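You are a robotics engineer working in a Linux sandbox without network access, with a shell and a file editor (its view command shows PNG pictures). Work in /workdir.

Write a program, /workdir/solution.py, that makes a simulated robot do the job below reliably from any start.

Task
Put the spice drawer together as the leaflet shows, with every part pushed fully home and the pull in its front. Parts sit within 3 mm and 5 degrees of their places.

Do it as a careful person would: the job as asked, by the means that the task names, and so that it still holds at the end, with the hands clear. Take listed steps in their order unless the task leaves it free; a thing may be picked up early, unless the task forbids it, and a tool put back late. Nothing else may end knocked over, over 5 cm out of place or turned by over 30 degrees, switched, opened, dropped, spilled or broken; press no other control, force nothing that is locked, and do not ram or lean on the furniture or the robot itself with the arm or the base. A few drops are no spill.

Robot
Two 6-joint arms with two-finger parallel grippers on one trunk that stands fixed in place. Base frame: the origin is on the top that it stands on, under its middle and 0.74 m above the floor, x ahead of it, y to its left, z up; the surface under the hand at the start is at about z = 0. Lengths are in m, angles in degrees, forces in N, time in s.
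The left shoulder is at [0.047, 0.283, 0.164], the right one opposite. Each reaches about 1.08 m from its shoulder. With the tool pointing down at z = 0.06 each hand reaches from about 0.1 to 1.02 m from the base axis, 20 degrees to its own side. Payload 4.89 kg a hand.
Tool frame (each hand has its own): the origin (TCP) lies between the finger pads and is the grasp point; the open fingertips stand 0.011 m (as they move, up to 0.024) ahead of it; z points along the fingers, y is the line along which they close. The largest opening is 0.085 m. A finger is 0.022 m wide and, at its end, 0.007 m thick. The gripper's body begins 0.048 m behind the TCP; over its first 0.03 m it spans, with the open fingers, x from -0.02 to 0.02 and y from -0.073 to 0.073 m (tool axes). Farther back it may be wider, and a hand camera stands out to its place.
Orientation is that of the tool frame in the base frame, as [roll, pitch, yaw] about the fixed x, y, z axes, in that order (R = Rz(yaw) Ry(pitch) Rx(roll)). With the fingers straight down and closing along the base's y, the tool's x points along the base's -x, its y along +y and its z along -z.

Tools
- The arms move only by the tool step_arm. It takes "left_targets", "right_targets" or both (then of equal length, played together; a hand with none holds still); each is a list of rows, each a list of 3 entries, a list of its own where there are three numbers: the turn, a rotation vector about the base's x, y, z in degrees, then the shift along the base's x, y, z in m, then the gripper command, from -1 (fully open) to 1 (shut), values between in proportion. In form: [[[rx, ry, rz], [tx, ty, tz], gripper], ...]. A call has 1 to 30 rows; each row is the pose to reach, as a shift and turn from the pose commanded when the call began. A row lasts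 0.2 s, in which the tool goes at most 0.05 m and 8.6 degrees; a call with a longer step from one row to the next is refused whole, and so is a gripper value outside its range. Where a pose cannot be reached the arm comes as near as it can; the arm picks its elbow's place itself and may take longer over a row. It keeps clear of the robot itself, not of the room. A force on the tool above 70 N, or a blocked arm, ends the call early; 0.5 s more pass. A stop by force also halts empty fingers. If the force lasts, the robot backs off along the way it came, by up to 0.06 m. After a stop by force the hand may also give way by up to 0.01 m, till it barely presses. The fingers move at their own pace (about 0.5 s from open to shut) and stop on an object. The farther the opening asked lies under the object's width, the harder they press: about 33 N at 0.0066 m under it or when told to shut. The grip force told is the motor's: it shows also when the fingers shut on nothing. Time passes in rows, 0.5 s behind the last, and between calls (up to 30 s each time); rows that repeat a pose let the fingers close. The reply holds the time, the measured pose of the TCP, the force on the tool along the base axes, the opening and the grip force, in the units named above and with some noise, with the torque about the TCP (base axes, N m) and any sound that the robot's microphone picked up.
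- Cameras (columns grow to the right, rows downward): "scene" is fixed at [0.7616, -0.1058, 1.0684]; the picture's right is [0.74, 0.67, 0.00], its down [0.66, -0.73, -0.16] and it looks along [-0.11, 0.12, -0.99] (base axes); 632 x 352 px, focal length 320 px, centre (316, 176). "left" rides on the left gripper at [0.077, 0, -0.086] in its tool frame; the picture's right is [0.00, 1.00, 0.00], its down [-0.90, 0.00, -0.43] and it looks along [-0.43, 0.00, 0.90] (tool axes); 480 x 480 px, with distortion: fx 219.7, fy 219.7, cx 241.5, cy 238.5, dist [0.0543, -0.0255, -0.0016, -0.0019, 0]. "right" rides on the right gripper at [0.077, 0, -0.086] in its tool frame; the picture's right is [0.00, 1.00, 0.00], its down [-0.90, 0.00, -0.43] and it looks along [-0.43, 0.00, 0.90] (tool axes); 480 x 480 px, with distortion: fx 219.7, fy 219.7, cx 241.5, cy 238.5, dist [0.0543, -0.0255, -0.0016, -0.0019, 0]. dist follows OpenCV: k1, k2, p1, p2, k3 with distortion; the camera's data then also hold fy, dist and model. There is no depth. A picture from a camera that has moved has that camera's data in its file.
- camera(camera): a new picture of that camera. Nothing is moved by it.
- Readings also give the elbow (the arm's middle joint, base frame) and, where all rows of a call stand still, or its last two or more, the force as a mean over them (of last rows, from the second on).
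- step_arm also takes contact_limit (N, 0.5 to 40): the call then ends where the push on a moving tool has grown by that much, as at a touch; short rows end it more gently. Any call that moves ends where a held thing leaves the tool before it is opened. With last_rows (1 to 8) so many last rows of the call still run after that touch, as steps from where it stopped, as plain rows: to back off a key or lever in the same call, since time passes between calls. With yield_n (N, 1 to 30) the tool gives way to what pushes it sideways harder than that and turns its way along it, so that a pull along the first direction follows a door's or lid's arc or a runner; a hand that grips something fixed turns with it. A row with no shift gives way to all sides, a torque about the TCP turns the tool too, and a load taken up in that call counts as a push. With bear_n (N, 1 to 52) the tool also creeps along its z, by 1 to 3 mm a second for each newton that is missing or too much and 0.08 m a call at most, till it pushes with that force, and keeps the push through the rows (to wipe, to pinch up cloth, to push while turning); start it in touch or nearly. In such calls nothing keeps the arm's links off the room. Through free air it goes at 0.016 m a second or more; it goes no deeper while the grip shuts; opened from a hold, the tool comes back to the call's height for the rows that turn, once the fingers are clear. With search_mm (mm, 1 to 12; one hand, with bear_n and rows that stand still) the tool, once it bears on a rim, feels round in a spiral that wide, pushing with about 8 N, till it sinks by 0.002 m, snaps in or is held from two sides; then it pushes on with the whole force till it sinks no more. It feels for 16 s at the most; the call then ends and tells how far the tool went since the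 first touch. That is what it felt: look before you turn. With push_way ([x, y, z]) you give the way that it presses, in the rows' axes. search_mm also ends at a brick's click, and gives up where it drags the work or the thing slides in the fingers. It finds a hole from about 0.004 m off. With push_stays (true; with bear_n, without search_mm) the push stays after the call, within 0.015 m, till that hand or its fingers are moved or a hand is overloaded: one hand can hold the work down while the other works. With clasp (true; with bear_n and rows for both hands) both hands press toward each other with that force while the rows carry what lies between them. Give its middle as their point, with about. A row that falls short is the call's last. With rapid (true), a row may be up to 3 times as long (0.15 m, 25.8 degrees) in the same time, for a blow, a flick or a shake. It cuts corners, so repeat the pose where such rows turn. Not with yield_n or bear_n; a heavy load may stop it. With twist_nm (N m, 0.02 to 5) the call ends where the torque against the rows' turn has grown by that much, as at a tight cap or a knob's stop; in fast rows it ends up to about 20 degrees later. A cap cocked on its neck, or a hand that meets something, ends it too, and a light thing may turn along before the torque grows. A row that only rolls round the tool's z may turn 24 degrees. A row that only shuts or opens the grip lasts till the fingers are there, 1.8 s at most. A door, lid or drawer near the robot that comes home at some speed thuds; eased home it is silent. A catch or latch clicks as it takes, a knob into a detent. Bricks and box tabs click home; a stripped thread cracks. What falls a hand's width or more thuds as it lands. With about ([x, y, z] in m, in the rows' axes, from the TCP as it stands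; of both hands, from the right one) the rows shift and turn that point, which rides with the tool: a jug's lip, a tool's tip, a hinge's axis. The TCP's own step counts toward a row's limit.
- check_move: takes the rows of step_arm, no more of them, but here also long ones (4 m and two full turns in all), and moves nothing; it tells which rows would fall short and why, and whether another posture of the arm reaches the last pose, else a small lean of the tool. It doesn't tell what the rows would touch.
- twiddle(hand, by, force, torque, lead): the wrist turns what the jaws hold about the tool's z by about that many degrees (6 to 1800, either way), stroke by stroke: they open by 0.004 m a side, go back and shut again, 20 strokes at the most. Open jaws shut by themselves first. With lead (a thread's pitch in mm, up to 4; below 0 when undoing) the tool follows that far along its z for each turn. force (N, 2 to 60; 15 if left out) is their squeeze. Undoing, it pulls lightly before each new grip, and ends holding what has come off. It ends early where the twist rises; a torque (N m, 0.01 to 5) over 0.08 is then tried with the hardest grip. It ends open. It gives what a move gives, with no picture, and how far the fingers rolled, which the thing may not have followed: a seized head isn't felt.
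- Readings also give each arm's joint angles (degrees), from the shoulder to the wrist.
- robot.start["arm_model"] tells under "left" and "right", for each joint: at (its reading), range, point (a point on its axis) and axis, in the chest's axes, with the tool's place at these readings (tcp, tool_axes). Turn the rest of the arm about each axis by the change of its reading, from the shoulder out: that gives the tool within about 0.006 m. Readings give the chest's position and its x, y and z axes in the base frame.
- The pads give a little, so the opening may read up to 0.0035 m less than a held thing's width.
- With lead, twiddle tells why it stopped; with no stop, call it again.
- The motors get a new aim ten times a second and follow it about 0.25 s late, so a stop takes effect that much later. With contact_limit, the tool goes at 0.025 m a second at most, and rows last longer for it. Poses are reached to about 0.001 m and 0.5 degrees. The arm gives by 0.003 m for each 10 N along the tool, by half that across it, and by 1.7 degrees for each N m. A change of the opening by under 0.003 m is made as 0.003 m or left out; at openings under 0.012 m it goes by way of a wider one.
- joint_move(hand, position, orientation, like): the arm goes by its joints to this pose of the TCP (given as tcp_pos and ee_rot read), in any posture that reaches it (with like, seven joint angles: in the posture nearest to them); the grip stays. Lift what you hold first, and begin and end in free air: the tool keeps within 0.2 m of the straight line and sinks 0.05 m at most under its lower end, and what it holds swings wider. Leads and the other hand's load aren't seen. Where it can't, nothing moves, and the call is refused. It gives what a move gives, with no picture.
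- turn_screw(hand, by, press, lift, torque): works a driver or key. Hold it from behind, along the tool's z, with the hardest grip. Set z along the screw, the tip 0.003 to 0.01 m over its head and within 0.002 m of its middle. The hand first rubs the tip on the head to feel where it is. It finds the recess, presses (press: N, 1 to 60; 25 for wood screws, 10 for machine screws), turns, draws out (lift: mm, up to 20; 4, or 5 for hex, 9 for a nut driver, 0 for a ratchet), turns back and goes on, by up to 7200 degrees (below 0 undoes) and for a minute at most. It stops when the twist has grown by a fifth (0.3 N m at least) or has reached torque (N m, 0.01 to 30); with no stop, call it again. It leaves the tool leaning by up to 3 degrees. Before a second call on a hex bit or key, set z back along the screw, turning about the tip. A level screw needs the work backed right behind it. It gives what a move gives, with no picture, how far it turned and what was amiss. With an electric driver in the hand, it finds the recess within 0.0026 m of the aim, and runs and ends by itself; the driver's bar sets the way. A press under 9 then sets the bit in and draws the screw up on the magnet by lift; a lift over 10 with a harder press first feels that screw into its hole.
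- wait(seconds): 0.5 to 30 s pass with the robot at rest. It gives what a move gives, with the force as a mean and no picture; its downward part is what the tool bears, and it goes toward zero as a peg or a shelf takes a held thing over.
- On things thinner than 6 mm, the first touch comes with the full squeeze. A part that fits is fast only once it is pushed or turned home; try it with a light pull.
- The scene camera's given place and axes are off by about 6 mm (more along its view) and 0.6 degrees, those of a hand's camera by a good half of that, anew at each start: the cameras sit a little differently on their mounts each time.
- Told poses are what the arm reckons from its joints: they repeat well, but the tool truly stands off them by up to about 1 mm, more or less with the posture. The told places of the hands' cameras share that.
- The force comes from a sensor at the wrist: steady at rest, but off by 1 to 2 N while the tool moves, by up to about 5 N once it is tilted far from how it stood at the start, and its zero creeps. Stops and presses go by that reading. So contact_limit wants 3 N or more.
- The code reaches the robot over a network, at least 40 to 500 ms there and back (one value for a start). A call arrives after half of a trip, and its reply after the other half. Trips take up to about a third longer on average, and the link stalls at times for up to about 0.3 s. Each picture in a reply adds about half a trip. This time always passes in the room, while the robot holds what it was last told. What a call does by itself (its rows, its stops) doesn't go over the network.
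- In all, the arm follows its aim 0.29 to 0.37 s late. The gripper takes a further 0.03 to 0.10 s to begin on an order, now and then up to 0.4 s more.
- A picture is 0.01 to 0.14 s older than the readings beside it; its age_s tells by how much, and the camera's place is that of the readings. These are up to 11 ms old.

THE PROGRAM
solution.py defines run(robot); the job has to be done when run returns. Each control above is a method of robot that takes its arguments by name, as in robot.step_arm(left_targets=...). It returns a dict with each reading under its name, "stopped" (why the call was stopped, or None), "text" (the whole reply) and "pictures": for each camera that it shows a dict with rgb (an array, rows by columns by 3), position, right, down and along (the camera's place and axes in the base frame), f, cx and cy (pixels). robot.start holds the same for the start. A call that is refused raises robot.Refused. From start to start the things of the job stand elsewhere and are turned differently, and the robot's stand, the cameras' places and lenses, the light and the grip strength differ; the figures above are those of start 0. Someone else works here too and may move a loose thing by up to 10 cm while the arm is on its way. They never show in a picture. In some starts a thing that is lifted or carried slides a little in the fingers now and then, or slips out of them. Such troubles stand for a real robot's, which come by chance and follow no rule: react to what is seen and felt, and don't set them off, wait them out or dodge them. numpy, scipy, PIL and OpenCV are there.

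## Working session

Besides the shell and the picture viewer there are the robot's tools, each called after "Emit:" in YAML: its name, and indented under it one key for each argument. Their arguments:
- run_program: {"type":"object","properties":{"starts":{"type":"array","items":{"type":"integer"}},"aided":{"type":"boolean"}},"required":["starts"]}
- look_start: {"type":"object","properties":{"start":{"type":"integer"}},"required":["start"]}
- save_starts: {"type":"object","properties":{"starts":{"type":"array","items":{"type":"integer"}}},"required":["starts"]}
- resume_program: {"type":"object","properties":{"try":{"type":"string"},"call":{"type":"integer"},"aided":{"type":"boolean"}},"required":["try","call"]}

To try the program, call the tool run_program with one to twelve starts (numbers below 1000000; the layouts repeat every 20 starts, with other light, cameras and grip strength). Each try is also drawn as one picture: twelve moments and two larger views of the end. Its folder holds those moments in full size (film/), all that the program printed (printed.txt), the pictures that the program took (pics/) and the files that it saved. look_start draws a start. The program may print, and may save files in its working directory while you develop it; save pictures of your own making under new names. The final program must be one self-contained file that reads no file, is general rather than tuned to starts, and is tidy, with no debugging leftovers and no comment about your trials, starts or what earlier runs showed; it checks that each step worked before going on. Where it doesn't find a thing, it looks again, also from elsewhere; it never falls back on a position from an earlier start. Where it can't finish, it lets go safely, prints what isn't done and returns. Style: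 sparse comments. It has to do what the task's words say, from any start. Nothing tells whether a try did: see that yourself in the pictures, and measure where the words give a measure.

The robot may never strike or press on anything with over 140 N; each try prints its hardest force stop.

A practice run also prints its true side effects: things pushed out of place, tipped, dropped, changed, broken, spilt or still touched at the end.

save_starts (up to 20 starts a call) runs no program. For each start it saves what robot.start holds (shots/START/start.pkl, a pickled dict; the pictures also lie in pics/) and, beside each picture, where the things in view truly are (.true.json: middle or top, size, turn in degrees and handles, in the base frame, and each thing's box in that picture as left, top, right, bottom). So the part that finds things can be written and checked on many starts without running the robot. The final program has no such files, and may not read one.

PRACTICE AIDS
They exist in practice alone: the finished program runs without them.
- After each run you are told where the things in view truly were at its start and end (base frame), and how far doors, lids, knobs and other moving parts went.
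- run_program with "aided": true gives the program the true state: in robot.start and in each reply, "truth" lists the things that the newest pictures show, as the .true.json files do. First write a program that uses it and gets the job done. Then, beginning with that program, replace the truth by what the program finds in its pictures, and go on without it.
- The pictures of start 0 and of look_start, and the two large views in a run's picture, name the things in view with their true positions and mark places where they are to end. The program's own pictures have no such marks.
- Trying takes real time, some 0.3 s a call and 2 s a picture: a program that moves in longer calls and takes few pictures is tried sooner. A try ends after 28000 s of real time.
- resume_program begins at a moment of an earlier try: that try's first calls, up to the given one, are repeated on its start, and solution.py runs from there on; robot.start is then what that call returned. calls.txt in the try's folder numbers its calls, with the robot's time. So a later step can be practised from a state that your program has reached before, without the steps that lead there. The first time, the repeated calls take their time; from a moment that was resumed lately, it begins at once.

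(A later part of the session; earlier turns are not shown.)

View /workdir/v/a.png

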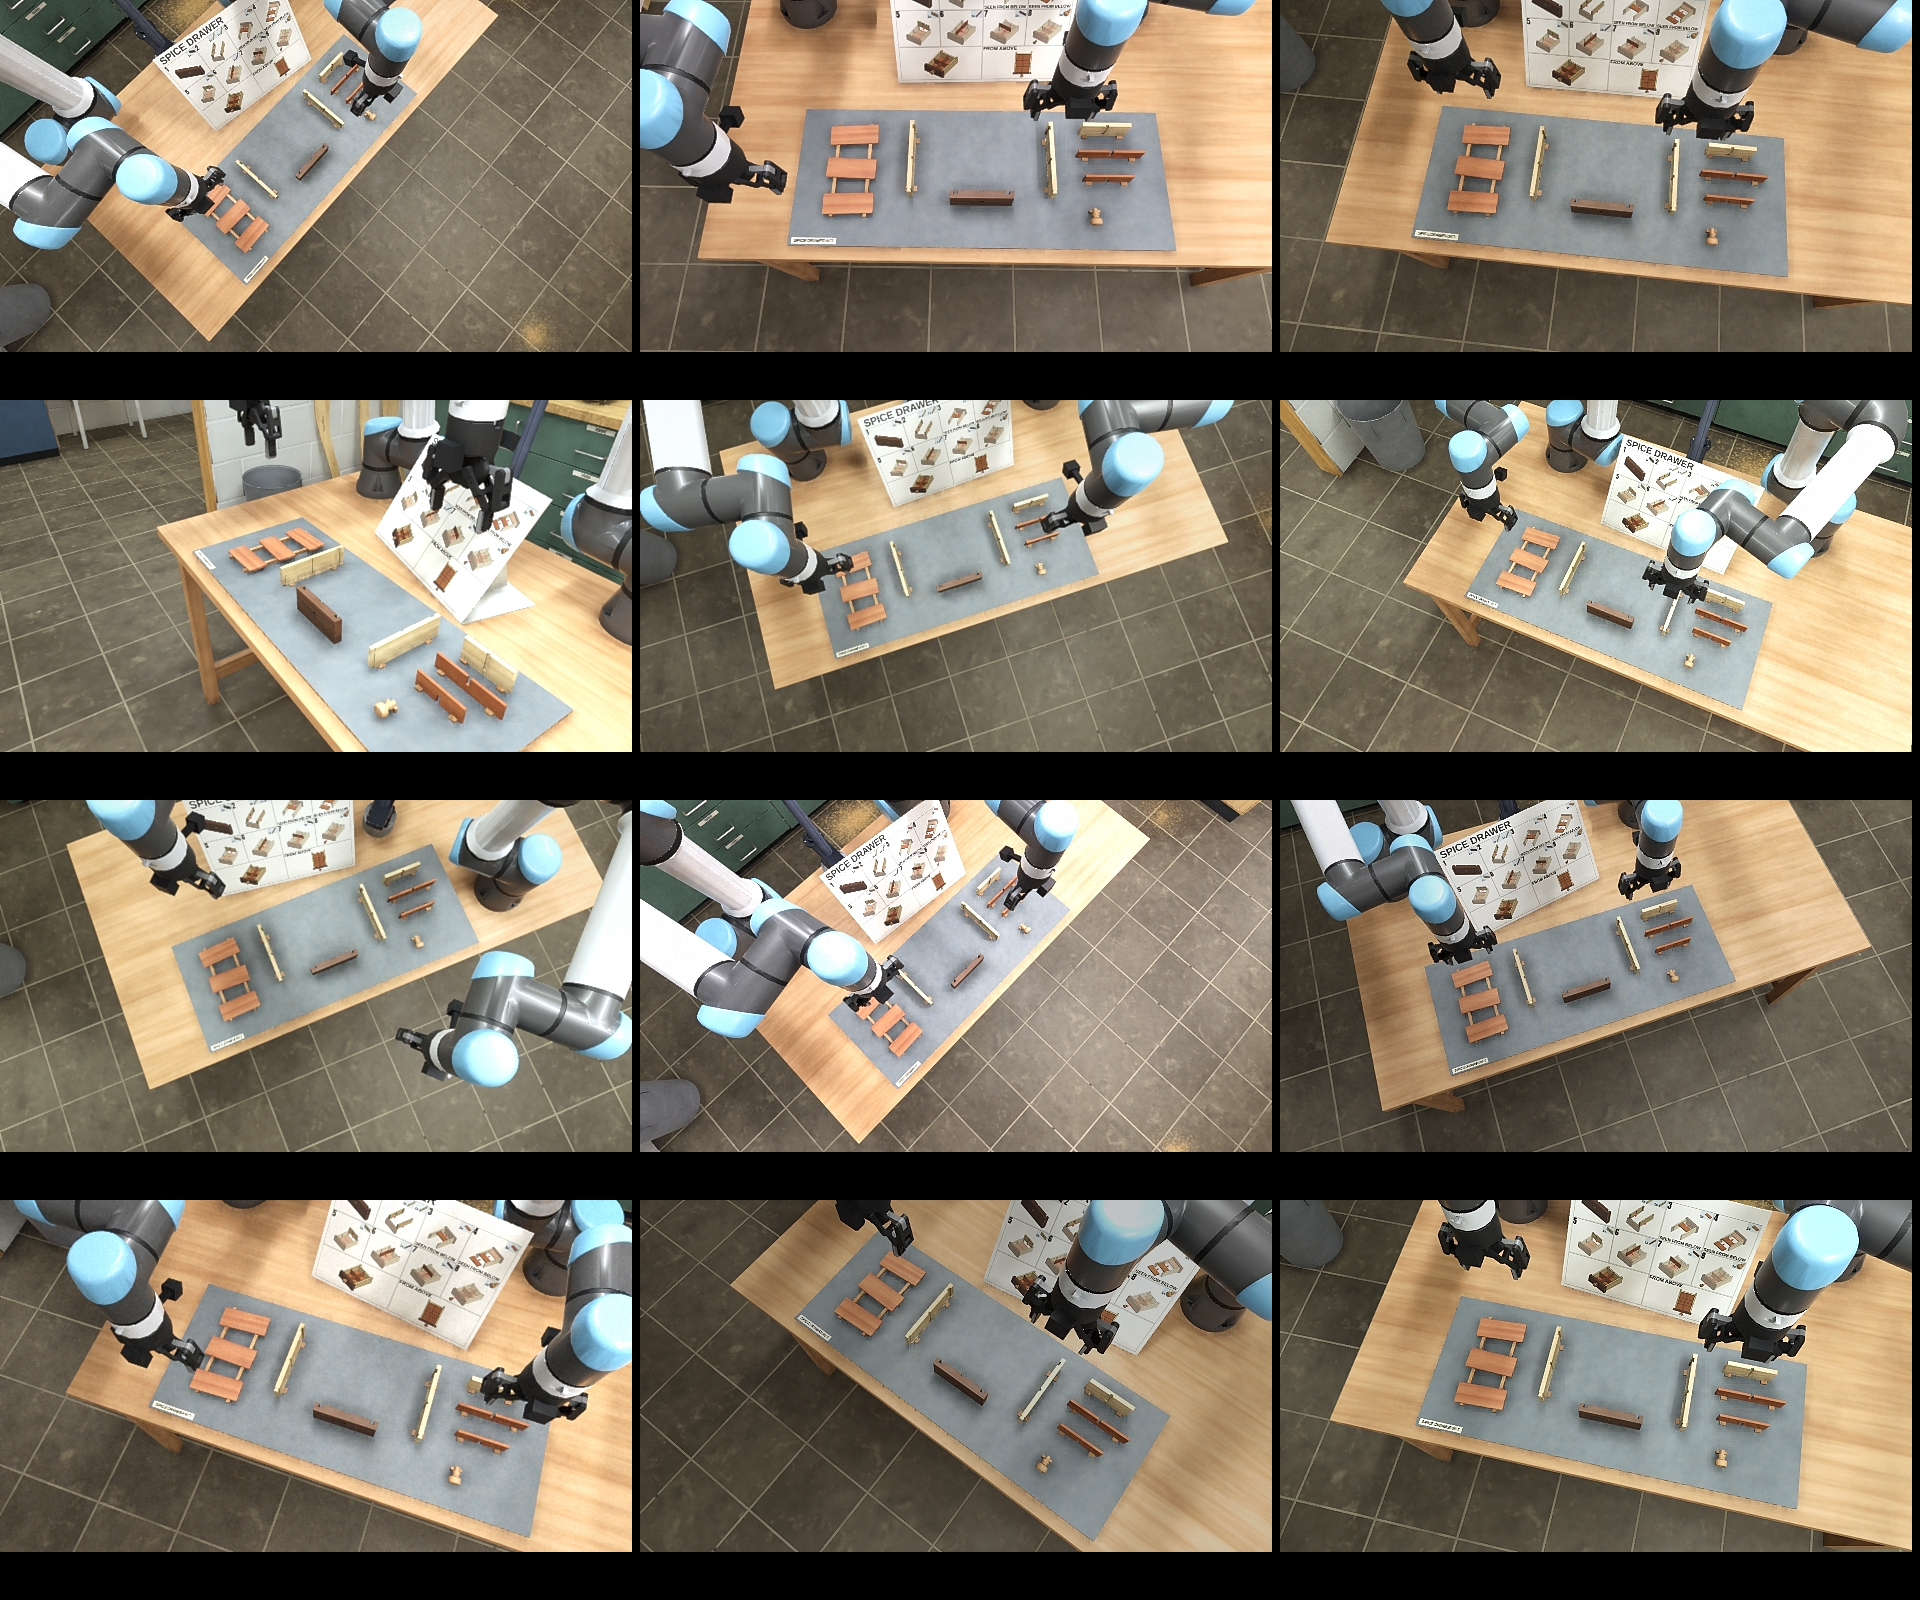

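```bash
cd /workdir; python3 -c "
import json,pickle,numpy as np
for i in range(20):
    d={}
    for c in ['scene','left','right']:
        for t in json.load(open(f'shots/{i}/pics/000_{c}.true.json'))['things']:
            d[(t['name'],tuple(t['centre']))]=t
    f=[t for t in d.values() if 'front' in t['name']][0]
    a=np.radians(f['yaw']-90); R=np.array([[np.cos(a),np.sin(a)],[-np.sin(a),np.cos(a)]])
    print(i,' '.join('%s(%d,%d,%d)'%(k[0][:2],*np.round(1000*R@(np.array(k[1][:2])-f['centre'][:2])),d[k]['yaw']-f['yaw']) for k in sorted(d)))
s=pickle.load(open('shots/6/start.pkl','rb')); print(s['text']); print(s['arm_model'])
"
```

```text
0 as(-174,290,0) ce(-159,-300,3) ce(-74,-300,-2) ce(11,-300,2) le(-93,-160,0) lo(-114,300,0) ri(-93,160,0) sh(-54,290,0) sp(-64,0,0) tu(35,256,0) wa(0,0,0)
1 as(-174,290,0) ce(-159,-300,3) ce(-74,-300,-2) ce(11,-300,2) le(-93,-160,0) lo(-114,300,0) ri(-93,160,0) sh(-54,290,0) sp(-64,0,0) sp(-415,1,1) tu(35,256,0) wa(0,0,0)
2 as(-174,290,0) ce(-159,-300,3) ce(-74,-300,-2) ce(11,-300,2) le(-93,-160,0) lo(-114,300,0) ri(-93,160,0) sh(-54,290,0) sp(-64,0,0) sp(-411,-18,0) tu(35,256,0) wa(0,0,0)
3 as(-174,290,0) ce(-159,-300,3) ce(-74,-300,-2) ce(11,-300,2) le(-93,-160,0) lo(-114,300,0) ri(-93,160,0) sh(-54,290,0) sp(-64,0,0) sp(-397,-18,-14) tu(35,256,0) wa(0,0,0)
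4 as(-174,290,0) ce(-159,-300,3) ce(-74,-300,-2) ce(11,-300,2) le(-93,-160,0) lo(-114,300,0) ri(-93,160,0) sh(-54,290,0) sp(-64,0,0) tu(35,256,0) wa(0,0,0)
5 as(-174,290,0) ce(-159,-300,3) ce(-74,-300,-2) ce(11,-300,2) le(-93,-160,0) lo(-114,300,0) ri(-93,160,0) sh(-54,290,0) sp(-64,0,0) sp(-376,63,-3) tu(35,256,0) wa(0,0,0)
6 as(-174,290,0) ce(-159,-301,3) ce(-74,-301,-2) ce(11,-301,2) le(-93,-160,0) lo(-115,300,0) ri(-93,160,0) sh(-54,290,0) sp(-387,-11,-9) tu(35,256,0) wa(0,0,0)
7 as(-174,290,0) ce(-159,-300,3) ce(-74,-300,-2) ce(11,-300,2) le(-93,-160,0) lo(-114,300,0) ri(-93,160,0) sh(-54,290,0) sp(-64,0,0) sp(-379,69,-5) tu(35,256,0) wa(0,0,0)
8 as(-174,290,0) ce(-159,-300,3) ce(-74,-300,-2) ce(11,-300,2) le(-93,-160,0) lo(-114,300,0) ri(-93,160,0) sh(-54,290,0) sp(-64,0,0) sp(-406,-63,11) tu(35,256,0) wa(0,0,0)
9 as(-174,290,0) ce(-159,-300,3) ce(-74,-300,-2) ce(11,-300,2) le(-93,-160,0) lo(-114,300,0) ri(-93,160,0) sh(-54,290,0) sp(-64,0,0) tu(35,256,0) wa(0,0,0)
10 as(-174,290,0) ce(-159,-300,3) ce(-74,-300,-2) ce(11,-300,2) le(-93,-160,0) lo(-114,300,0) ri(-93,160,0) sh(-54,290,0) sp(-64,0,0) sp(-385,73,8) tu(35,256,0) wa(0,0,0)
11 as(-174,290,0) ce(-159,-300,3) ce(-74,-300,-2) ce(11,-300,2) le(-93,-160,0) lo(-114,300,0) ri(-93,160,0) sh(-54,290,0) sp(-64,0,0) sp(-395,25,-6) tu(35,256,0) wa(0,0,0)
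12 as(-174,290,0) ce(-159,-300,3) ce(-74,-300,-2) ce(11,-300,2) le(-93,-160,0) lo(-114,300,0) ri(-93,160,0) sh(-54,290,0) sp(-64,0,0) sp(-382,64,6) tu(35,256,0) wa(0,0,0)
13 as(-174,290,0) ce(-159,-300,3) ce(-74,-300,-2) ce(11,-300,2) le(-93,-160,0) lo(-114,300,0) ri(-93,160,0) sh(-54,290,0) sp(-64,0,0) sp(-399,-92,-12) tu(35,256,0) wa(0,0,0)
14 as(-174,290,0) ce(-159,-300,3) ce(-74,-300,-2) ce(11,-300,2) le(-93,-160,0) lo(-114,300,0) ri(-93,160,0) sh(-54,290,0) sp(-64,0,0) tu(35,256,0) wa(0,0,0)
15 as(-174,290,0) ce(-159,-300,3) ce(-74,-300,-2) ce(11,-300,2) le(-93,-160,0) lo(-114,300,0) ri(-93,160,0) sh(-54,290,0) sp(-64,0,0) sp(-405,-37,-2) tu(35,256,0) wa(0,0,0)
16 as(-174,290,0) ce(-159,-300,3) ce(-74,-300,-2) ce(11,-300,2) le(-93,-160,0) lo(-114,300,0) ri(-93,160,0) sh(-54,290,0) sp(-64,0,0) sp(-406,-32,15) tu(35,256,0) wa(0,0,0)
17 as(-174,290,0) ce(-159,-300,3) ce(-74,-300,-2) ce(11,-300,2) le(-93,-160,0) lo(-114,300,0) ri(-93,160,0) sh(-54,290,0) sp(-64,0,0) sp(-387,46,-7) tu(35,256,0) wa(0,0,0)
18 as(-174,290,0) ce(-159,-300,3) ce(-74,-300,-2) ce(11,-300,2) le(-93,-160,0) lo(-114,300,0) ri(-93,160,0) sh(-54,290,0) sp(-64,0,0) sp(-407,-61,-4) tu(35,256,0) wa(0,0,0)
19 as(-174,290,0) ce(-159,-300,3) ce(-74,-300,-2) ce(11,-300,2) le(-93,-160,0) lo(-114,300,0) ri(-93,160,0) sh(-54,290,0) sp(-64,0,0) sp(-410,63,-13) tu(35,256,0) wa(0,0,0)
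clock: 0.0
left_tcp_pos: [0.6096, 0.2948, 0.2936]
left_ee_rot: [-180.0, 0.0, 180.0]
left_contact_force: [0.0, 0.0, 0.0]
left_wrist_torque: [0.0, 0.0, 0.0]
left_gripper_width: 0.0851
left_grip_force: 0.1
left_joint angles: [-0.9, 7.9, 0.0, 89.3, 97.2, 90.0, -0.9]
left_elbow: [0.1188, 0.4141, 0.585]
right_tcp_pos: [0.4932, -0.2669, 0.3785]
right_ee_rot: [180.0, 0.0, 180.0]
right_contact_force: [0.0, 0.0, 0.0]
right_wrist_torque: [0.0, 0.0, 0.0]
right_gripper_width: 0.0851
right_grip_force: 0.0
right_joint angles: [2.5, -6.8, 0.0, 91.8, 84.9, 90.0, 2.5]
right_elbow: [0.0091, -0.415, 0.586]
chest position: [0.0001, -0.0, 0.1639]
chest axes: [[1.0, -0.0002, 0.0], [0.0002, 1.0, 0.0], [0.0, 0.0, 1.0]]
{'left': {'at': [-0.92, 7.94, 0.0, 89.29, 97.23, 89.99, -0.94], 'range': [[-170.0, 170.0], [-95.0, 112.0], [0.0, 0.0], [2.0, 164.0], [-66.0, 273.0], [-170.0, 170.0], [-175.0, 175.0]], 'point': [[0.06, 0.42, 0.0], [0.0622, 0.282, 0.0], [0.0622, 0.282, 0.0], [0.1188, 0.4139, 0.421], [0.5077, 0.4202, 0.3716], [0.5097, 0.2932, 0.3716], [0.6097, 0.2948, 0.2716]], 'axis': [[0.0, 0.0, -1.0], [-0.016, 0.9999, 0.0], [0.0, 0.0, 0.0], [-0.016, 0.9999, 0.0], [0.016, -0.9999, 0.0], [0.9999, 0.016, -0.0001], [0.0001, 0.0002, 1.0]], 'slides': [False, False, False, False, False, False, False], 'tcp': [0.6097, 0.2947, 0.1295], 'tool_axes': [[-1.0, 0.0004, 0.0001], [0.0004, 1.0, -0.0002], [-0.0001, -0.0002, -1.0]]}, 'right': {'at': [2.54, -6.85, 0.0, 91.78, 84.89, 90.03, 2.53], 'range': [[-170.0, 170.0], [-95.0, 112.0], [0.0, 0.0], [2.0, 164.0], [-66.0, 273.0], [-170.0, 170.0], [-175.0, 175.0]], 'point': [[0.06, -0.42, 0.0], [0.0539, -0.2821, 0.0], [0.0539, -0.2821, 0.0], [0.0091, -0.4153, 0.422], [0.3991, -0.3979, 0.4567], [0.3935, -0.271, 0.4567], [0.4933, -0.2667, 0.3566]], 'axis': [[0.0, 0.0, 1.0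], [-0.0444, 0.999, 0.0], [0.0, 0.0, 0.0], [-0.0444, 0.999, 0.0], [0.0444, -0.999, 0.0], [-0.999, -0.0444, 0.0007], [-0.0006, -0.0005, -1.0]], 'slides': [False, False, False, False, False, False, False], 'tcp': [0.4933, -0.2667, 0.2145], 'tool_axes': [[-1.0, -0.0002, 0.0006], [-0.0002, 1.0, -0.0005], [-0.0006, -0.0005, -1.0]]}}
```

```bash
cd /workdir; mkdir -p dev; cat > dev/lib.py <<'EOF'
import numpy as np, cv2, pickle, os
from scipy.spatial.transform import Rotation as Rot
def rv(v): return Rot.from_rotvec(np.radians(v)).as_matrix()
def Rz(a): return rv([0,0,a])
def Ry(a): return rv([0,a,0])
def Rx(a): return rv([a,0,0])
DOWN=np.diag([-1.,1,-1])
CAMP=np.array([0.077,0,-0.086]); CAMR=np.array([[0,1,0],[-0.9025,0,-0.4306],[-0.4306,0,0.9025]]).T
class Bot:
    def __init__(s,robot):
        s.r=robot; s.last=robot.start; s.grip={'left':-1,'right':-1}; s.n=0
        for h in s.grip:
            if s.last[h+'_grip_force']>5: s.grip[h]=1
            else: s.grip[h]=float(np.clip(1-2*s.last[h+'_gripper_width']/0.085,-1,1))
    def pose(s,h):
        return np.array(s.last[h+'_tcp_pos']),Rot.from_euler('xyz',s.last[h+'_ee_rot'],degrees=True).as_matrix()
    def go(s,h,p=None,R=None,g=None,v=0.04,w=8,hold=0,**kw):
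        while True:
            p0,R0=s.pose(h)
            p=p0 if p is None else np.array(p,float); R=R0 if R is None else R
            if g is not None: s.grip[h]=g
            d=p-p0; r=Rot.from_matrix(R@R0.T).as_rotvec(degrees=True)
            n=max(1,int(np.ceil(max(np.linalg.norm(d)/v,np.linalg.norm(r)/w))))
            rows=[[list(r*k/n),list(d*k/n),s.grip[h]] for k in range(1,min(n,30)+1)]
            rows=(rows+[rows[-1]]*hold)[:30]
            s.last=s.r.step_arm(**{h+'_targets':rows},**kw)
            if s.last['stopped']: print('STOP',s.last['stopped'])
            if n<=30 or s.last['stopped']: return s.last
    def cam(s,h,pos,at,up=(1,0,0)):
        z=np.array(at,float)-pos; z/=np.linalg.norm(z)
        y=np.array(up,float); y-=z*(y@z); y/=np.linalg.norm(y)
        C=np.array([np.cross(y,z),y,z]).T; R=C@CAMR.T
        return np.array(pos)-R@CAMP,R
    def shot(s,h,name):
        r=s.r.camera(camera=h); p=r['pictures'][h]
        pickle.dump({'pic':p,'read':{k:v for k,v in s.last.items() if k!='pictures'},'truth':r.get('truth')},open(name+'.pkl','wb'))
        cv2.imwrite(name+'.png',p['rgb'][:,:,::-1]); return p
EOF
cat > dev/e1.py <<'EOF'
def run(robot):
    b=Bot(robot)
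    print(os.getcwd(),os.listdir('.'))
    r=b.go('left',[0.55,0.3,0.35],DOWN)
    print(r['text']); print(r.keys(),r['pictures'].keys())
    r=robot.camera(camera='scene'); print(r['text'],r.keys())
    b.go('right',[0.5,-0.1,0.35],Rz(-90)@DOWN)
    b.go('right',[0.5,-0.1,0.35],Rz(-160)@DOWN)
    print(b.last['text'])
    for i,(y,z,x) in enumerate([(0.02,0.15,0.22),(-0.08,0.2,0.19),(0.1,0.2,0.19),(0.1,0.11,0.25),(-0.08,0.11,0.25)]):
        d=0.26 if i==0 else 0.19
        at=np.array([x,y,z]); pos=at+d*np.array([0.8,0,0.6])
        p,R=b.cam('right',pos,at,up=(-0.2,-0.3,1))
        print(p,robot.check_move(right_targets=[[list(Rot.from_matrix(R@b.pose('right')[1].T).as_rotvec(degrees=True)),list(p-b.pose('right')[0]),-1]])['text'])
    for t in robot.start.get('truth',[]): print(t)
EOF
cat dev/lib.py dev/e1.py > solution.py
```

```text
(no output)
```

Emit:
run_program:
  starts: [0]
  aided: true

```text
start 0: the program ran to its end; ended at 8 s after 9 calls; force stops 0; side effects: none; picture: runs/003_start0/film.png
truly, at the start (base frame, m): left drawer side middle [0.521, -0.115, 0.035], turned 90.0 degrees; right drawer side middle [0.521, 0.205, 0.035], turned 90.0 degrees; cedar bottom slat middle [0.455, -0.255, 0.021], turned 93.0 degrees; cedar bottom slat middle [0.54, -0.255, 0.021], turned 88.0 degrees; cedar bottom slat middle [0.625, -0.255, 0.021], turned 92.0 degrees; ash drawer back middle [0.44, 0.335, 0.035], turned 90.0 degrees; long cherry divider middle [0.5, 0.345, 0.027], turned 90.0 degrees; short cherry divider middle [0.56, 0.335, 0.027], turned 90.0 degrees; turned beech pull middle [0.649, 0.301, 0.022], turned 90.0 degrees; walnut drawer front middle [0.614, 0.045, 0.038], turned 90.0 degrees; spice drawer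 kit board middle [0.55, 0.045, 0.011], turned 90.0 degrees
truly, at the end (base frame, m): left drawer side middle [0.521, -0.115, 0.035], turned 90.0 degrees; right drawer side middle [0.521, 0.205, 0.035], turned 90.0 degrees; cedar bottom slat middle [0.455, -0.255, 0.021], turned 93.0 degrees; cedar bottom slat middle [0.54, -0.255, 0.021], turned 88.0 degrees; cedar bottom slat middle [0.625, -0.255, 0.021], turned 92.0 degrees; ash drawer back middle [0.44, 0.335, 0.035], turned 90.0 degrees; long cherry divider middle [0.5, 0.345, 0.027], turned 90.0 degrees; short cherry divider middle [0.56, 0.335, 0.027], turned 90.0 degrees; turned beech pull middle [0.649, 0.301, 0.022], turned 90.0 degrees; walnut drawer front middle [0.614, 0.045, 0.038], turned 90.0 degrees; spice drawer kit board middle [0.55, 0.045, 0.011], turned 90.0 degrees; spice drawer leaflet middle [0.231, 0.133, 0.133], turned 81.0 degrees
posture of the arm reaches the last pose)
[ 0.23486611 -0.09006355  0.27222652] right hand would fall short: row 1 (row 1: joint 6 at its end (1 is at the shoulder); short by 0.264 m and 31.0 degrees; another posture of the arm reaches the last pose)
[0.23486611 0.08993645 0.27222652] right hand would fall short: row 1 (row 1: joint 6 at its end (1 is at the shoulder); short by 0.325 m and 31.0 degrees; another posture of the arm reaches the last pose)
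[0.29486611 0.08993645 0.18222652] right hand would fall short: row 1 (row 1: joint 6 at its end (1 is at the shoulder); short by 0.316 m and 31.0 degrees; another posture of the arm reaches the last pose)
[ 0.29486611 -0.09006355  0.18222652] right hand would fall short: row 1 (row 1: joint 6 at its end (1 is at the shoulder); short by 0.244 m and 30.0 degrees; another posture of the arm reaches the last pose)
{'name': 'left drawer side', 'centre': [0.521, -0.115, 0.035], 'size': [0.01, 0.174, 0.052], 'yaw': 90.0, 'tilt': 0, 'foot_top_z': [0.009, 0.061]}
{'name': 'right drawer side', 'centre': [0.521, 0.205, 0.035], 'size': [0.01, 0.174, 0.052], 'yaw': 90.0, 'tilt': 0, 'foot_top_z': [0.009, 0.061]}
{'name': 'cedar bottom slat', 'centre': [0.455, -0.255, 0.021], 'size': [0.113, 0.048, 0.006], 'yaw': 93.0, 'tilt': 0, 'foot_top_z': [0.018, 0.024]}
{'name': 'cedar bottom slat', 'centre': [0.54, -0.255, 0.021], 'size': [0.113, 0.048, 0.006], 'yaw': 88.0, 'tilt': 0, 'foot_top_z': [0.018, 0.024]}
{'name': 'cedar bottom slat', 'centre': [0.625, -0.255, 0.021], 'size': [0.113, 0.048, 0.006], 'yaw': 92.0, 'tilt': 0, 'foot_top_z': [0.018, 0.024]}
{'name': 'ash drawer back', 'centre': [0.44, 0.335, 0.035], 'size': [0.112, 0.01, 0.052], 'yaw': 90.0, 'tilt': 0, 'foot_top_z': [0.009, 0.061]}
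{'name': 'long cherry divider', 'centre': [0.5, 0.345, 0.027], 'size': [0.152, 0.006, 0.036], 'yaw': 90.0, 'tilt': 0, 'foot_top_z': [0.009, 0.045]}
{'name': 'short cherry divider', 'centre': [0.56, 0.335, 0.027], 'size': [0.109, 0.006, 0.036], 'yaw': 90.0, 'tilt': 0, 'foot_top_z': [0.009, 0.045]}
{'name': 'turned beech pull', 'centre': [0.649, 0.301, 0.022], 'size': [0.026, 0.026, 0.038], 'yaw': 90.0, 'tilt': 90, 'foot_top_z': [0.008, 0.036]}
{'name': 'walnut drawer front', 'centre': [0.614, 0.045, 0.038], 'size': [0.14, 0.018, 0.058], 'yaw': 90.0, 'tilt': 0, 'foot_top_z': [0.009, 0.067]}
{'name': 'spice drawer kit board', 'centre': [0.55, 0.045, 0.011], 'size': [0.86, 0.34, 0.021], 'yaw': 90.0, 'tilt': 0, 'foot_top_z': [0.0, 0.021]}
```

```bash
cd /workdir; cat runs/003_start0/printed.txt | head -70; ls -R runs/003_start0; cat runs/003_start0/calls.txt
```

```text
/workdir/runs/003_start0 ['.link', 'solution.py', 'printed.txt', 'pics']
clock: 1.6
left_tcp_pos: [0.5503, 0.3, 0.3499]
left_ee_rot: [-179.9, 0.2, 180.0]
left_contact_force: [0.5, -0.1, 0.3]
left_wrist_torque: [0.02, 0.07, 0.01]
left_gripper_width: 0.0852
left_grip_force: 0.0
left_joint angles: [-1.7, -0.8, 0.0, 90.4, 89.8, 89.9, -1.7]
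left_elbow: [0.0539, 0.4131, 0.589]
right_tcp_pos: [0.5134, -0.2256, 0.2873]
right_ee_rot: [180.0, 0.0, 180.0]
right_contact_force: [-0.1, 0.2, 0.1]
right_wrist_torque: [-0.01, 0.0, 0.0]
right_gripper_width: 0.0852
right_grip_force: 0.2
right_joint angles: [7.4, -1.7, 0.0, 100.4, 98.7, 90.0, 7.4]
right_elbow: [0.047, -0.415, 0.5891]
left joints allow a turn about the tool's z of: [170.0, -170.0]
chest position: [-0.0001, -0.0001, 0.1639]
chest axes: [[1.0, 0.0001, 0.0], [-0.0001, 1.0, 0.0], [0.0, 0.0, 1.0]]
dict_keys(['stopped', 'text', 'clock', 'left_tcp_pos', 'left_ee_rot', 'left_contact_force', 'left_wrist_torque', 'left_gripper_width', 'left_grip_force', 'left_joint angles', 'left_elbow', 'right_tcp_pos', 'right_ee_rot', 'right_contact_force', 'right_wrist_torque', 'right_gripper_width', 'right_grip_force', 'right_joint angles', 'right_elbow', "left joints allow a turn about the tool's z of", 'chest position', 'chest axes', 'truth', 'pictures']) dict_keys([])
taken dict_keys(['stopped', 'text', 'taken', 'truth', 'pictures'])
clock: 7.7
left_tcp_pos: [0.5504, 0.2999, 0.3498]
left_ee_rot: [180.0, 0.0, -180.0]
left_contact_force: [0.2, -0.1, 0.0]
left_wrist_torque: [0.01, 0.03, -0.01]
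left_gripper_width: 0.0852
left_grip_force: 0.2
left_joint angles: [-1.6, -0.7, 0.0, 90.3, 89.6, 90.0, -1.6]
left_elbow: [0.0551, 0.4129, 0.589]
right_tcp_pos: [0.5004, -0.1, 0.3496]
right_ee_rot: [179.9, 0.1, 26.3]
right_contact_force: [0.2, -0.7, 0.4]
right_wrist_torque: [0.11, 0.01, 0.01]
right_gripper_width: 0.0852
right_grip_force: 0.1
right_joint angles: [21.8, 4.9, 0.0, 84.5, 89.3, 90.1, 175.5]
right_elbow: [0.0912, -0.4, 0.5881]
right hand out of reach, approached as far as the arm can: row 9 (row 9: joint 6 at its end (1 is at the shoulder); short by 0.001 m and 6.0 degrees)
right joints allow a turn about the tool's z of: [0.0, -350.0]
chest position: [-0.0001, -0.0001, 0.1639]
chest axes: [[1.0, 0.0, 0.0], [0.0, 1.0, 0.0], [0.0, 0.0, 1.0]]
[0.32086611 0.00993645 0.26422652] right hand would fall short: row 1 (row 1: joint 6 at its end (1 is at the shoulder); short by 0.217 m and 30.0 degrees; another posture of the arm reaches the last pose)
[ 0.23486611 -0.09006355  0.27222652] right hand would fall short: row 1 (row 1: joint 6 at its end (1 is at the shoulder); short by 0.264 m and 31.0 degrees; another posture of the arm reaches the last pose)
[0.23486611 0.08993645 0.27222652] right hand would fall short: row 1 (row 1: joint 6 at its end (1 is at the shoulder); short by 0.325 m and 31.0 degrees; another posture of the arm reaches the last pose)
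[0.29486611 0.08993645 0.18222652] right hand would fall short: row 1 (row 1: joint 6 at its end (1 is at the shoulder); short by 0.316 m and 31.0 degrees; another posture of the arm reaches the last pose)
[ 0.29486611 -0.09006355  0.18222652] right hand would fall short: row 1 (row 1: joint 6 at its end (1 is at the shoulder); short by 0.244 m and 30.0 degrees; another posture of the arm reaches the last pose)
{'name': 'left drawer side', 'centre': [0.521, -0.115, 0.035], 'size': [0.01, 0.174, 0.052], 'yaw': 90.0, 'tilt': 0, 'foot_top_z': [0.009, 0.061]}
{'name': 'right drawer side', 'centre': [0.521, 0.205, 0.035], 'size': [0.01, 0.174, 0.052], 'yaw': 90.0, 'tilt': 0, 'foot_top_z': [0.009, 0.061]}
{'name': 'cedar bottom slat', 'centre': [0.455, -0.255, 0.021], 'size': [0.113, 0.048, 0.006], 'yaw': 93.0, 'tilt': 0, 'foot_top_z': [0.018, 0.024]}
{'name': 'cedar bottom slat', 'centre': [0.54, -0.255, 0.021], 'size': [0.113, 0.048, 0.006], 'yaw': 88.0, 'tilt': 0, 'foot_top_z': [0.018, 0.024]}
{'name': 'cedar bottom slat', 'centre': [0.625, -0.255, 0.021], 'size': [0.113, 0.048, 0.006], 'yaw': 92.0, 'tilt': 0, 'foot_top_z': [0.018, 0.024]}
{'name': 'ash drawer back', 'centre': [0.44, 0.335, 0.035], 'size': [0.112, 0.01, 0.052], 'yaw': 90.0, 'tilt': 0, 'foot_top_z': [0.009, 0.061]}
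{'name': 'long cherry divider', 'centre': [0.5, 0.345, 0.027], 'size': [0.152, 0.006, 0.036], 'yaw': 90.0, 'tilt': 0, 'foot_top_z': [0.009, 0.045]}
{'name': 'short cherry divider', 'centre': [0.56, 0.335, 0.027], 'size': [0.109, 0.006, 0.036], 'yaw': 90.0, 'tilt': 0, 'foot_top_z': [0.009, 0.045]}
{'name': 'turned beech pull', 'centre': [0.649, 0.301, 0.022], 'size': [0.026, 0.026, 0.038], 'yaw': 90.0, 'tilt': 90, 'foot_top_z': [0.008, 0.036]}
{'name': 'walnut drawer front', 'centre': [0.614, 0.045, 0.038], 'size': [0.14, 0.018, 0.058], 'yaw': 90.0, 'tilt': 0, 'foot_top_z': [0.009, 0.067]}
{'name': 'spice drawer kit board', 'centre': [0.55, 0.045, 0.011], 'size': [0.86, 0.34, 0.021], 'yaw': 90.0, 'tilt': 0, 'foot_top_z': [0.0, 0.021]}
runs/003_start0:
calls.txt
film
film.png
pics
printed.txt
solution.py

runs/003_start0/film:
00_0s.png
01_0s.png
02_2s.png
03_2s.png
04_2s.png
05_2s.png
06_8s.png
07_8s.png
08_8s.png
09_8s.png
10_8s.png
11_8s.png

runs/003_start0/pics:
000_left.json
000_left.png
000_right.json
000_right.png
000_scene.json
000_scene.png
002_scene.json
002_scene.png
1 1.6 s step_arm
2 1.7 s camera
3 5.1 s step_arm
4 7.7 s step_arm
5 7.8 s check_move
6 8.0 s check_move
7 8.1 s check_move
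8 8.3 s check_move
9 8.4 s check_move
```

View /workdir/runs/003_start0/film.png

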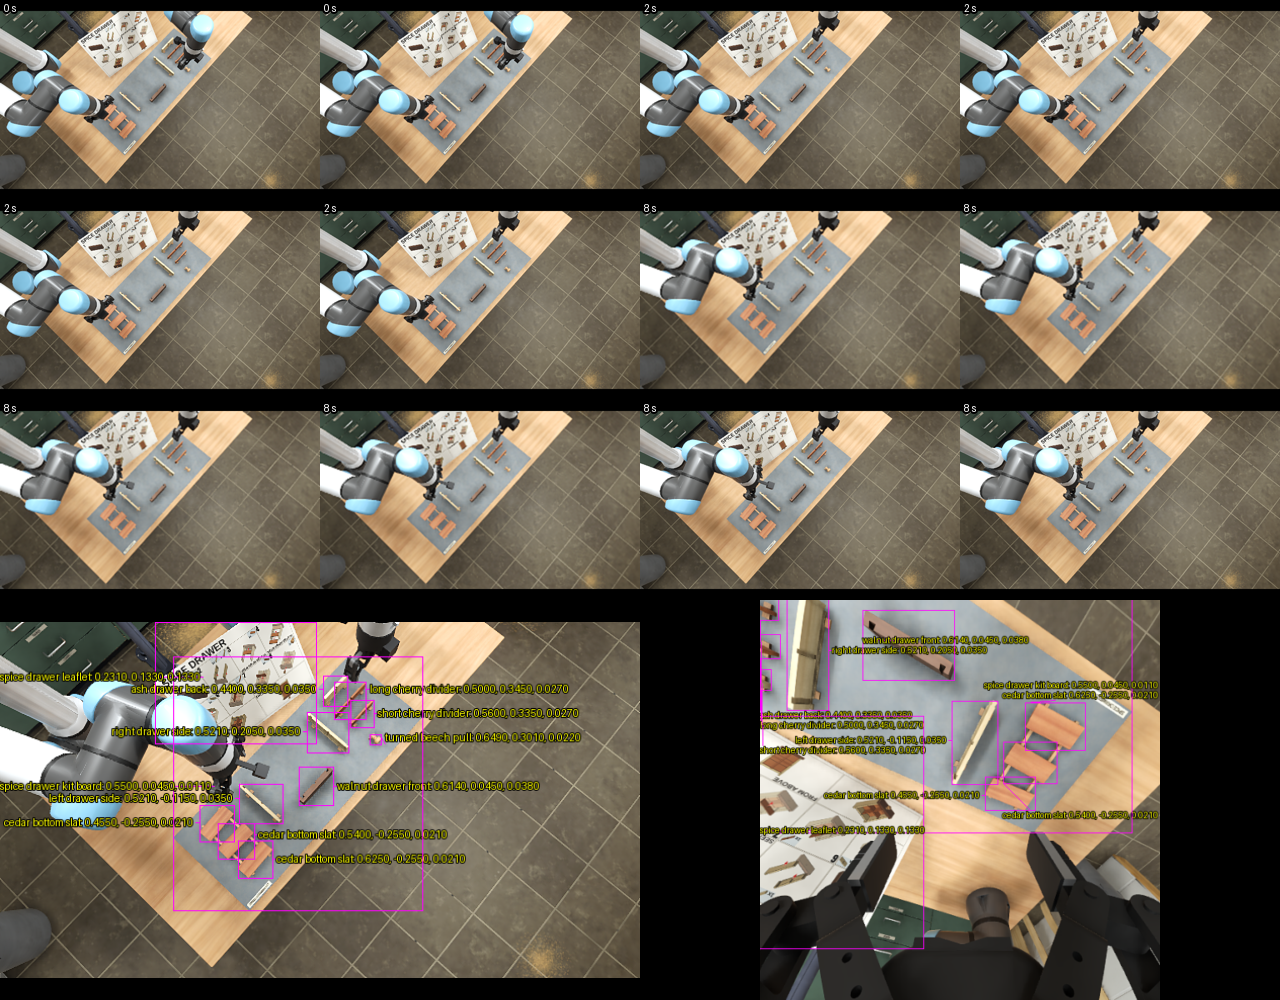

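```bash
cd /workdir; cat >> dev/lib.py <<'EOF'
def aim(pos,at,up):
    z=np.array(at,float)-pos; z/=np.linalg.norm(z)
    x=np.array(up,float); x-=z*(x@z); x/=np.linalg.norm(x)
    R=np.array([x,np.cross(z,x),z]).T
    return np.array(pos)-R@CAMP,R
EOF
cat > dev/e1.py <<'EOF'
def run(robot):
    b=Bot(robot)
    r=b.go('left',[0.45,0.6,0.35],DOWN)
    b.go('right',[0.5,-0.1,0.35],Rz(90)@DOWN)
    b.go('right',[0.55,0.05,0.35],Rz(170)@DOWN)
    Y=Rz(-9); c=np.array([0.26,0.128,0.133]); u=Y@[0,1,0]; v=Y@[-0.45,0,0.89]; n=Y@[0.89,0,0.45]
    for i,(a,h,d,t) in enumerate([(0,0,0.26,10),(-0.15,0.06,0.13,0),(-0.05,0.06,0.13,0),(0.05,0.06,0.13,0),(0.15,0.06,0.13,0),(0.15,-0.03,0.14,15),(0.05,-0.03,0.14,15),(-0.05,-0.03,0.14,15),(-0.15,-0.03,0.14,15),(-0.1,-0.1,0.17,35),(0.1,-0.1,0.17,35)]):
        at=c+a*u+h*v; pos=at+d*(n*np.cos(np.radians(t))+v*np.sin(np.radians(t)))
        p,R=aim(pos,at,(0.01,0,1))
        b.go('right',p,R,hold=2); print(i,p,b.last['right_tcp_pos'],b.last['right_joint angles'])
        b.shot('right','l%d'%i)
EOF
cat dev/lib.py dev/e1.py > solution.py
```

```text
(no output)
```

Emit:
run_program:
  starts: [0]

```text
start 0: the program ran to its end; ended at 36 s after 25 calls; force stops 0; side effects: none; picture: runs/004_start0/film.png
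truly, at the start (base frame, m): left drawer side middle [0.521, -0.115, 0.035], turned 90.0 degrees; right drawer side middle [0.521, 0.205, 0.035], turned 90.0 degrees; cedar bottom slat middle [0.455, -0.255, 0.021], turned 93.0 degrees; cedar bottom slat middle [0.54, -0.255, 0.021], turned 88.0 degrees; cedar bottom slat middle [0.625, -0.255, 0.021], turned 92.0 degrees; ash drawer back middle [0.44, 0.335, 0.035], turned 90.0 degrees; long cherry divider middle [0.5, 0.345, 0.027], turned 90.0 degrees; short cherry divider middle [0.56, 0.335, 0.027], turned 90.0 degrees; turned beech pull middle [0.649, 0.301, 0.022], turned 90.0 degrees; walnut drawer front middle [0.614, 0.045, 0.038], turned 90.0 degrees; spice drawer kit board middle [0.55, 0.045, 0.011], turned 90.0 degrees
truly, at the end (base frame, m): left drawer side middle [0.521, -0.115, 0.035], turned 90.0 degrees; right drawer side middle [0.521, 0.205, 0.035], turned 90.0 degrees; cedar bottom slat middle [0.455, -0.255, 0.021], turned 93.0 degrees; cedar bottom slat middle [0.54, -0.255, 0.021], turned 88.0 degrees; cedar bottom slat middle [0.625, -0.255, 0.021], turned 92.0 degrees; ash drawer back middle [0.44, 0.335, 0.035], turned 90.0 degrees; long cherry divider middle [0.5, 0.345, 0.027], turned 90.0 degrees; short cherry divider middle [0.56, 0.335, 0.027], turned 90.0 degrees; turned beech pull middle [0.649, 0.301, 0.022], turned 90.0 degrees; spice drawer leaflet middle [0.236, 0.134, 0.133], turned 80.0 degrees; spice drawer kit board middle [0.55, 0.045, 0.011], turned 90.0 degrees; walnut drawer front middle [0.614, 0.045, 0.038], turned 90.0 degrees
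0 [0.44257312 0.09892977 0.17522375] [0.4428, 0.0984, 0.1751] [30.2, 43.1, 0.0, 59.0, 55.8, 59.8, 25.8]
1 [ 0.28263508 -0.02759216  0.13737941] [0.2822, -0.0275, 0.1369] [25.8, 23.7, 0.0, 100.5, 66.2, 59.5, 17.4]
2 [0.29827853 0.07117668 0.13737941] [0.2981, 0.0714, 0.1377] [33.3, 32.9, 0.0, 86.4, 63.5, 53.0, 22.4]
3 [0.31392198 0.16994551 0.13737941] [0.3137, 0.1699, 0.1374] [39.3, 43.2, 0.0, 69.0, 59.2, 48.1, 26.9]
4 [0.32956542 0.26871434 0.13737941] [0.3299, 0.2685, 0.1376] [44.1, 56.1, 0.0, 45.3, 51.9, 44.5, 31.7]
5 [0.38695406 0.25959711 0.08467397] [0.3876, 0.26, 0.0842] [42.9, 56.0, 0.0, 48.6, 70.0, 54.3, 40.2]
6 [0.37131061 0.16082828 0.08467397] [0.3708, 0.1603, 0.0848] [37.9, 43.1, 0.0, 72.3, 78.3, 56.8, 35.7]
7 [0.35566717 0.06205944 0.08467397] [0.3553, 0.0625, 0.085] [32.1, 33.4, 0.0, 88.6, 81.8, 60.9, 30.4]
8 [ 0.34002372 -0.03670939  0.08467397] [0.3399, -0.0368, 0.084] [24.4, 24.8, 0.0, 102.3, 84.0, 65.7, 23.9]
9 [0.39476331 0.00514596 0.0812794 ] [0.3957, 0.0053, 0.0817] [29.5, 24.1, 0.0, 99.8, 101.0, 72.9, 35.0]
10 [0.4260502  0.20268363 0.0812794 ] [0.4256, 0.2028, 0.0813] [41.7, 44.8, 0.0, 66.0, 91.8, 68.7, 47.5]
```

```bash
cd /workdir; cat > dev/mont.py <<'EOF'
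import sys,cv2,numpy as np
# mont.py out cols scale x0,y0,x1,y1|- files...
out,cols,sc,crop=sys.argv[1],int(sys.argv[2]),float(sys.argv[3]),sys.argv[4]
ims=[]
for f in sys.argv[5:]:
    im=cv2.imread(f)
    if crop!='-':
        x0,y0,x1,y1=map(int,crop.split(',')); im=im[y0:y1,x0:x1]
    im=cv2.resize(im,None,fx=sc,fy=sc,interpolation=cv2.INTER_CUBIC)
    cv2.putText(im,f.split('/')[-1][:-4],(3,14),0,0.5,(0,255,255),1)
    ims.append(im)
h=max(i.shape[0] for i in ims); w=max(i.shape[1] for i in ims)
W=np.zeros((h*-(-len(ims)//cols),w*cols,3),np.uint8)
for k,i in enumerate(ims): W[h*(k//cols):h*(k//cols)+i.shape[0],w*(k%cols):w*(k%cols)+i.shape[1]]=i
cv2.imwrite(out,W)
EOF
python3 dev/mont.py v/a.png 3 1.2 0,0,480,330 runs/004_start0/l{0,1,2,3,4,5,6,7,8,9,10}.png
```

```text
(no output)
```

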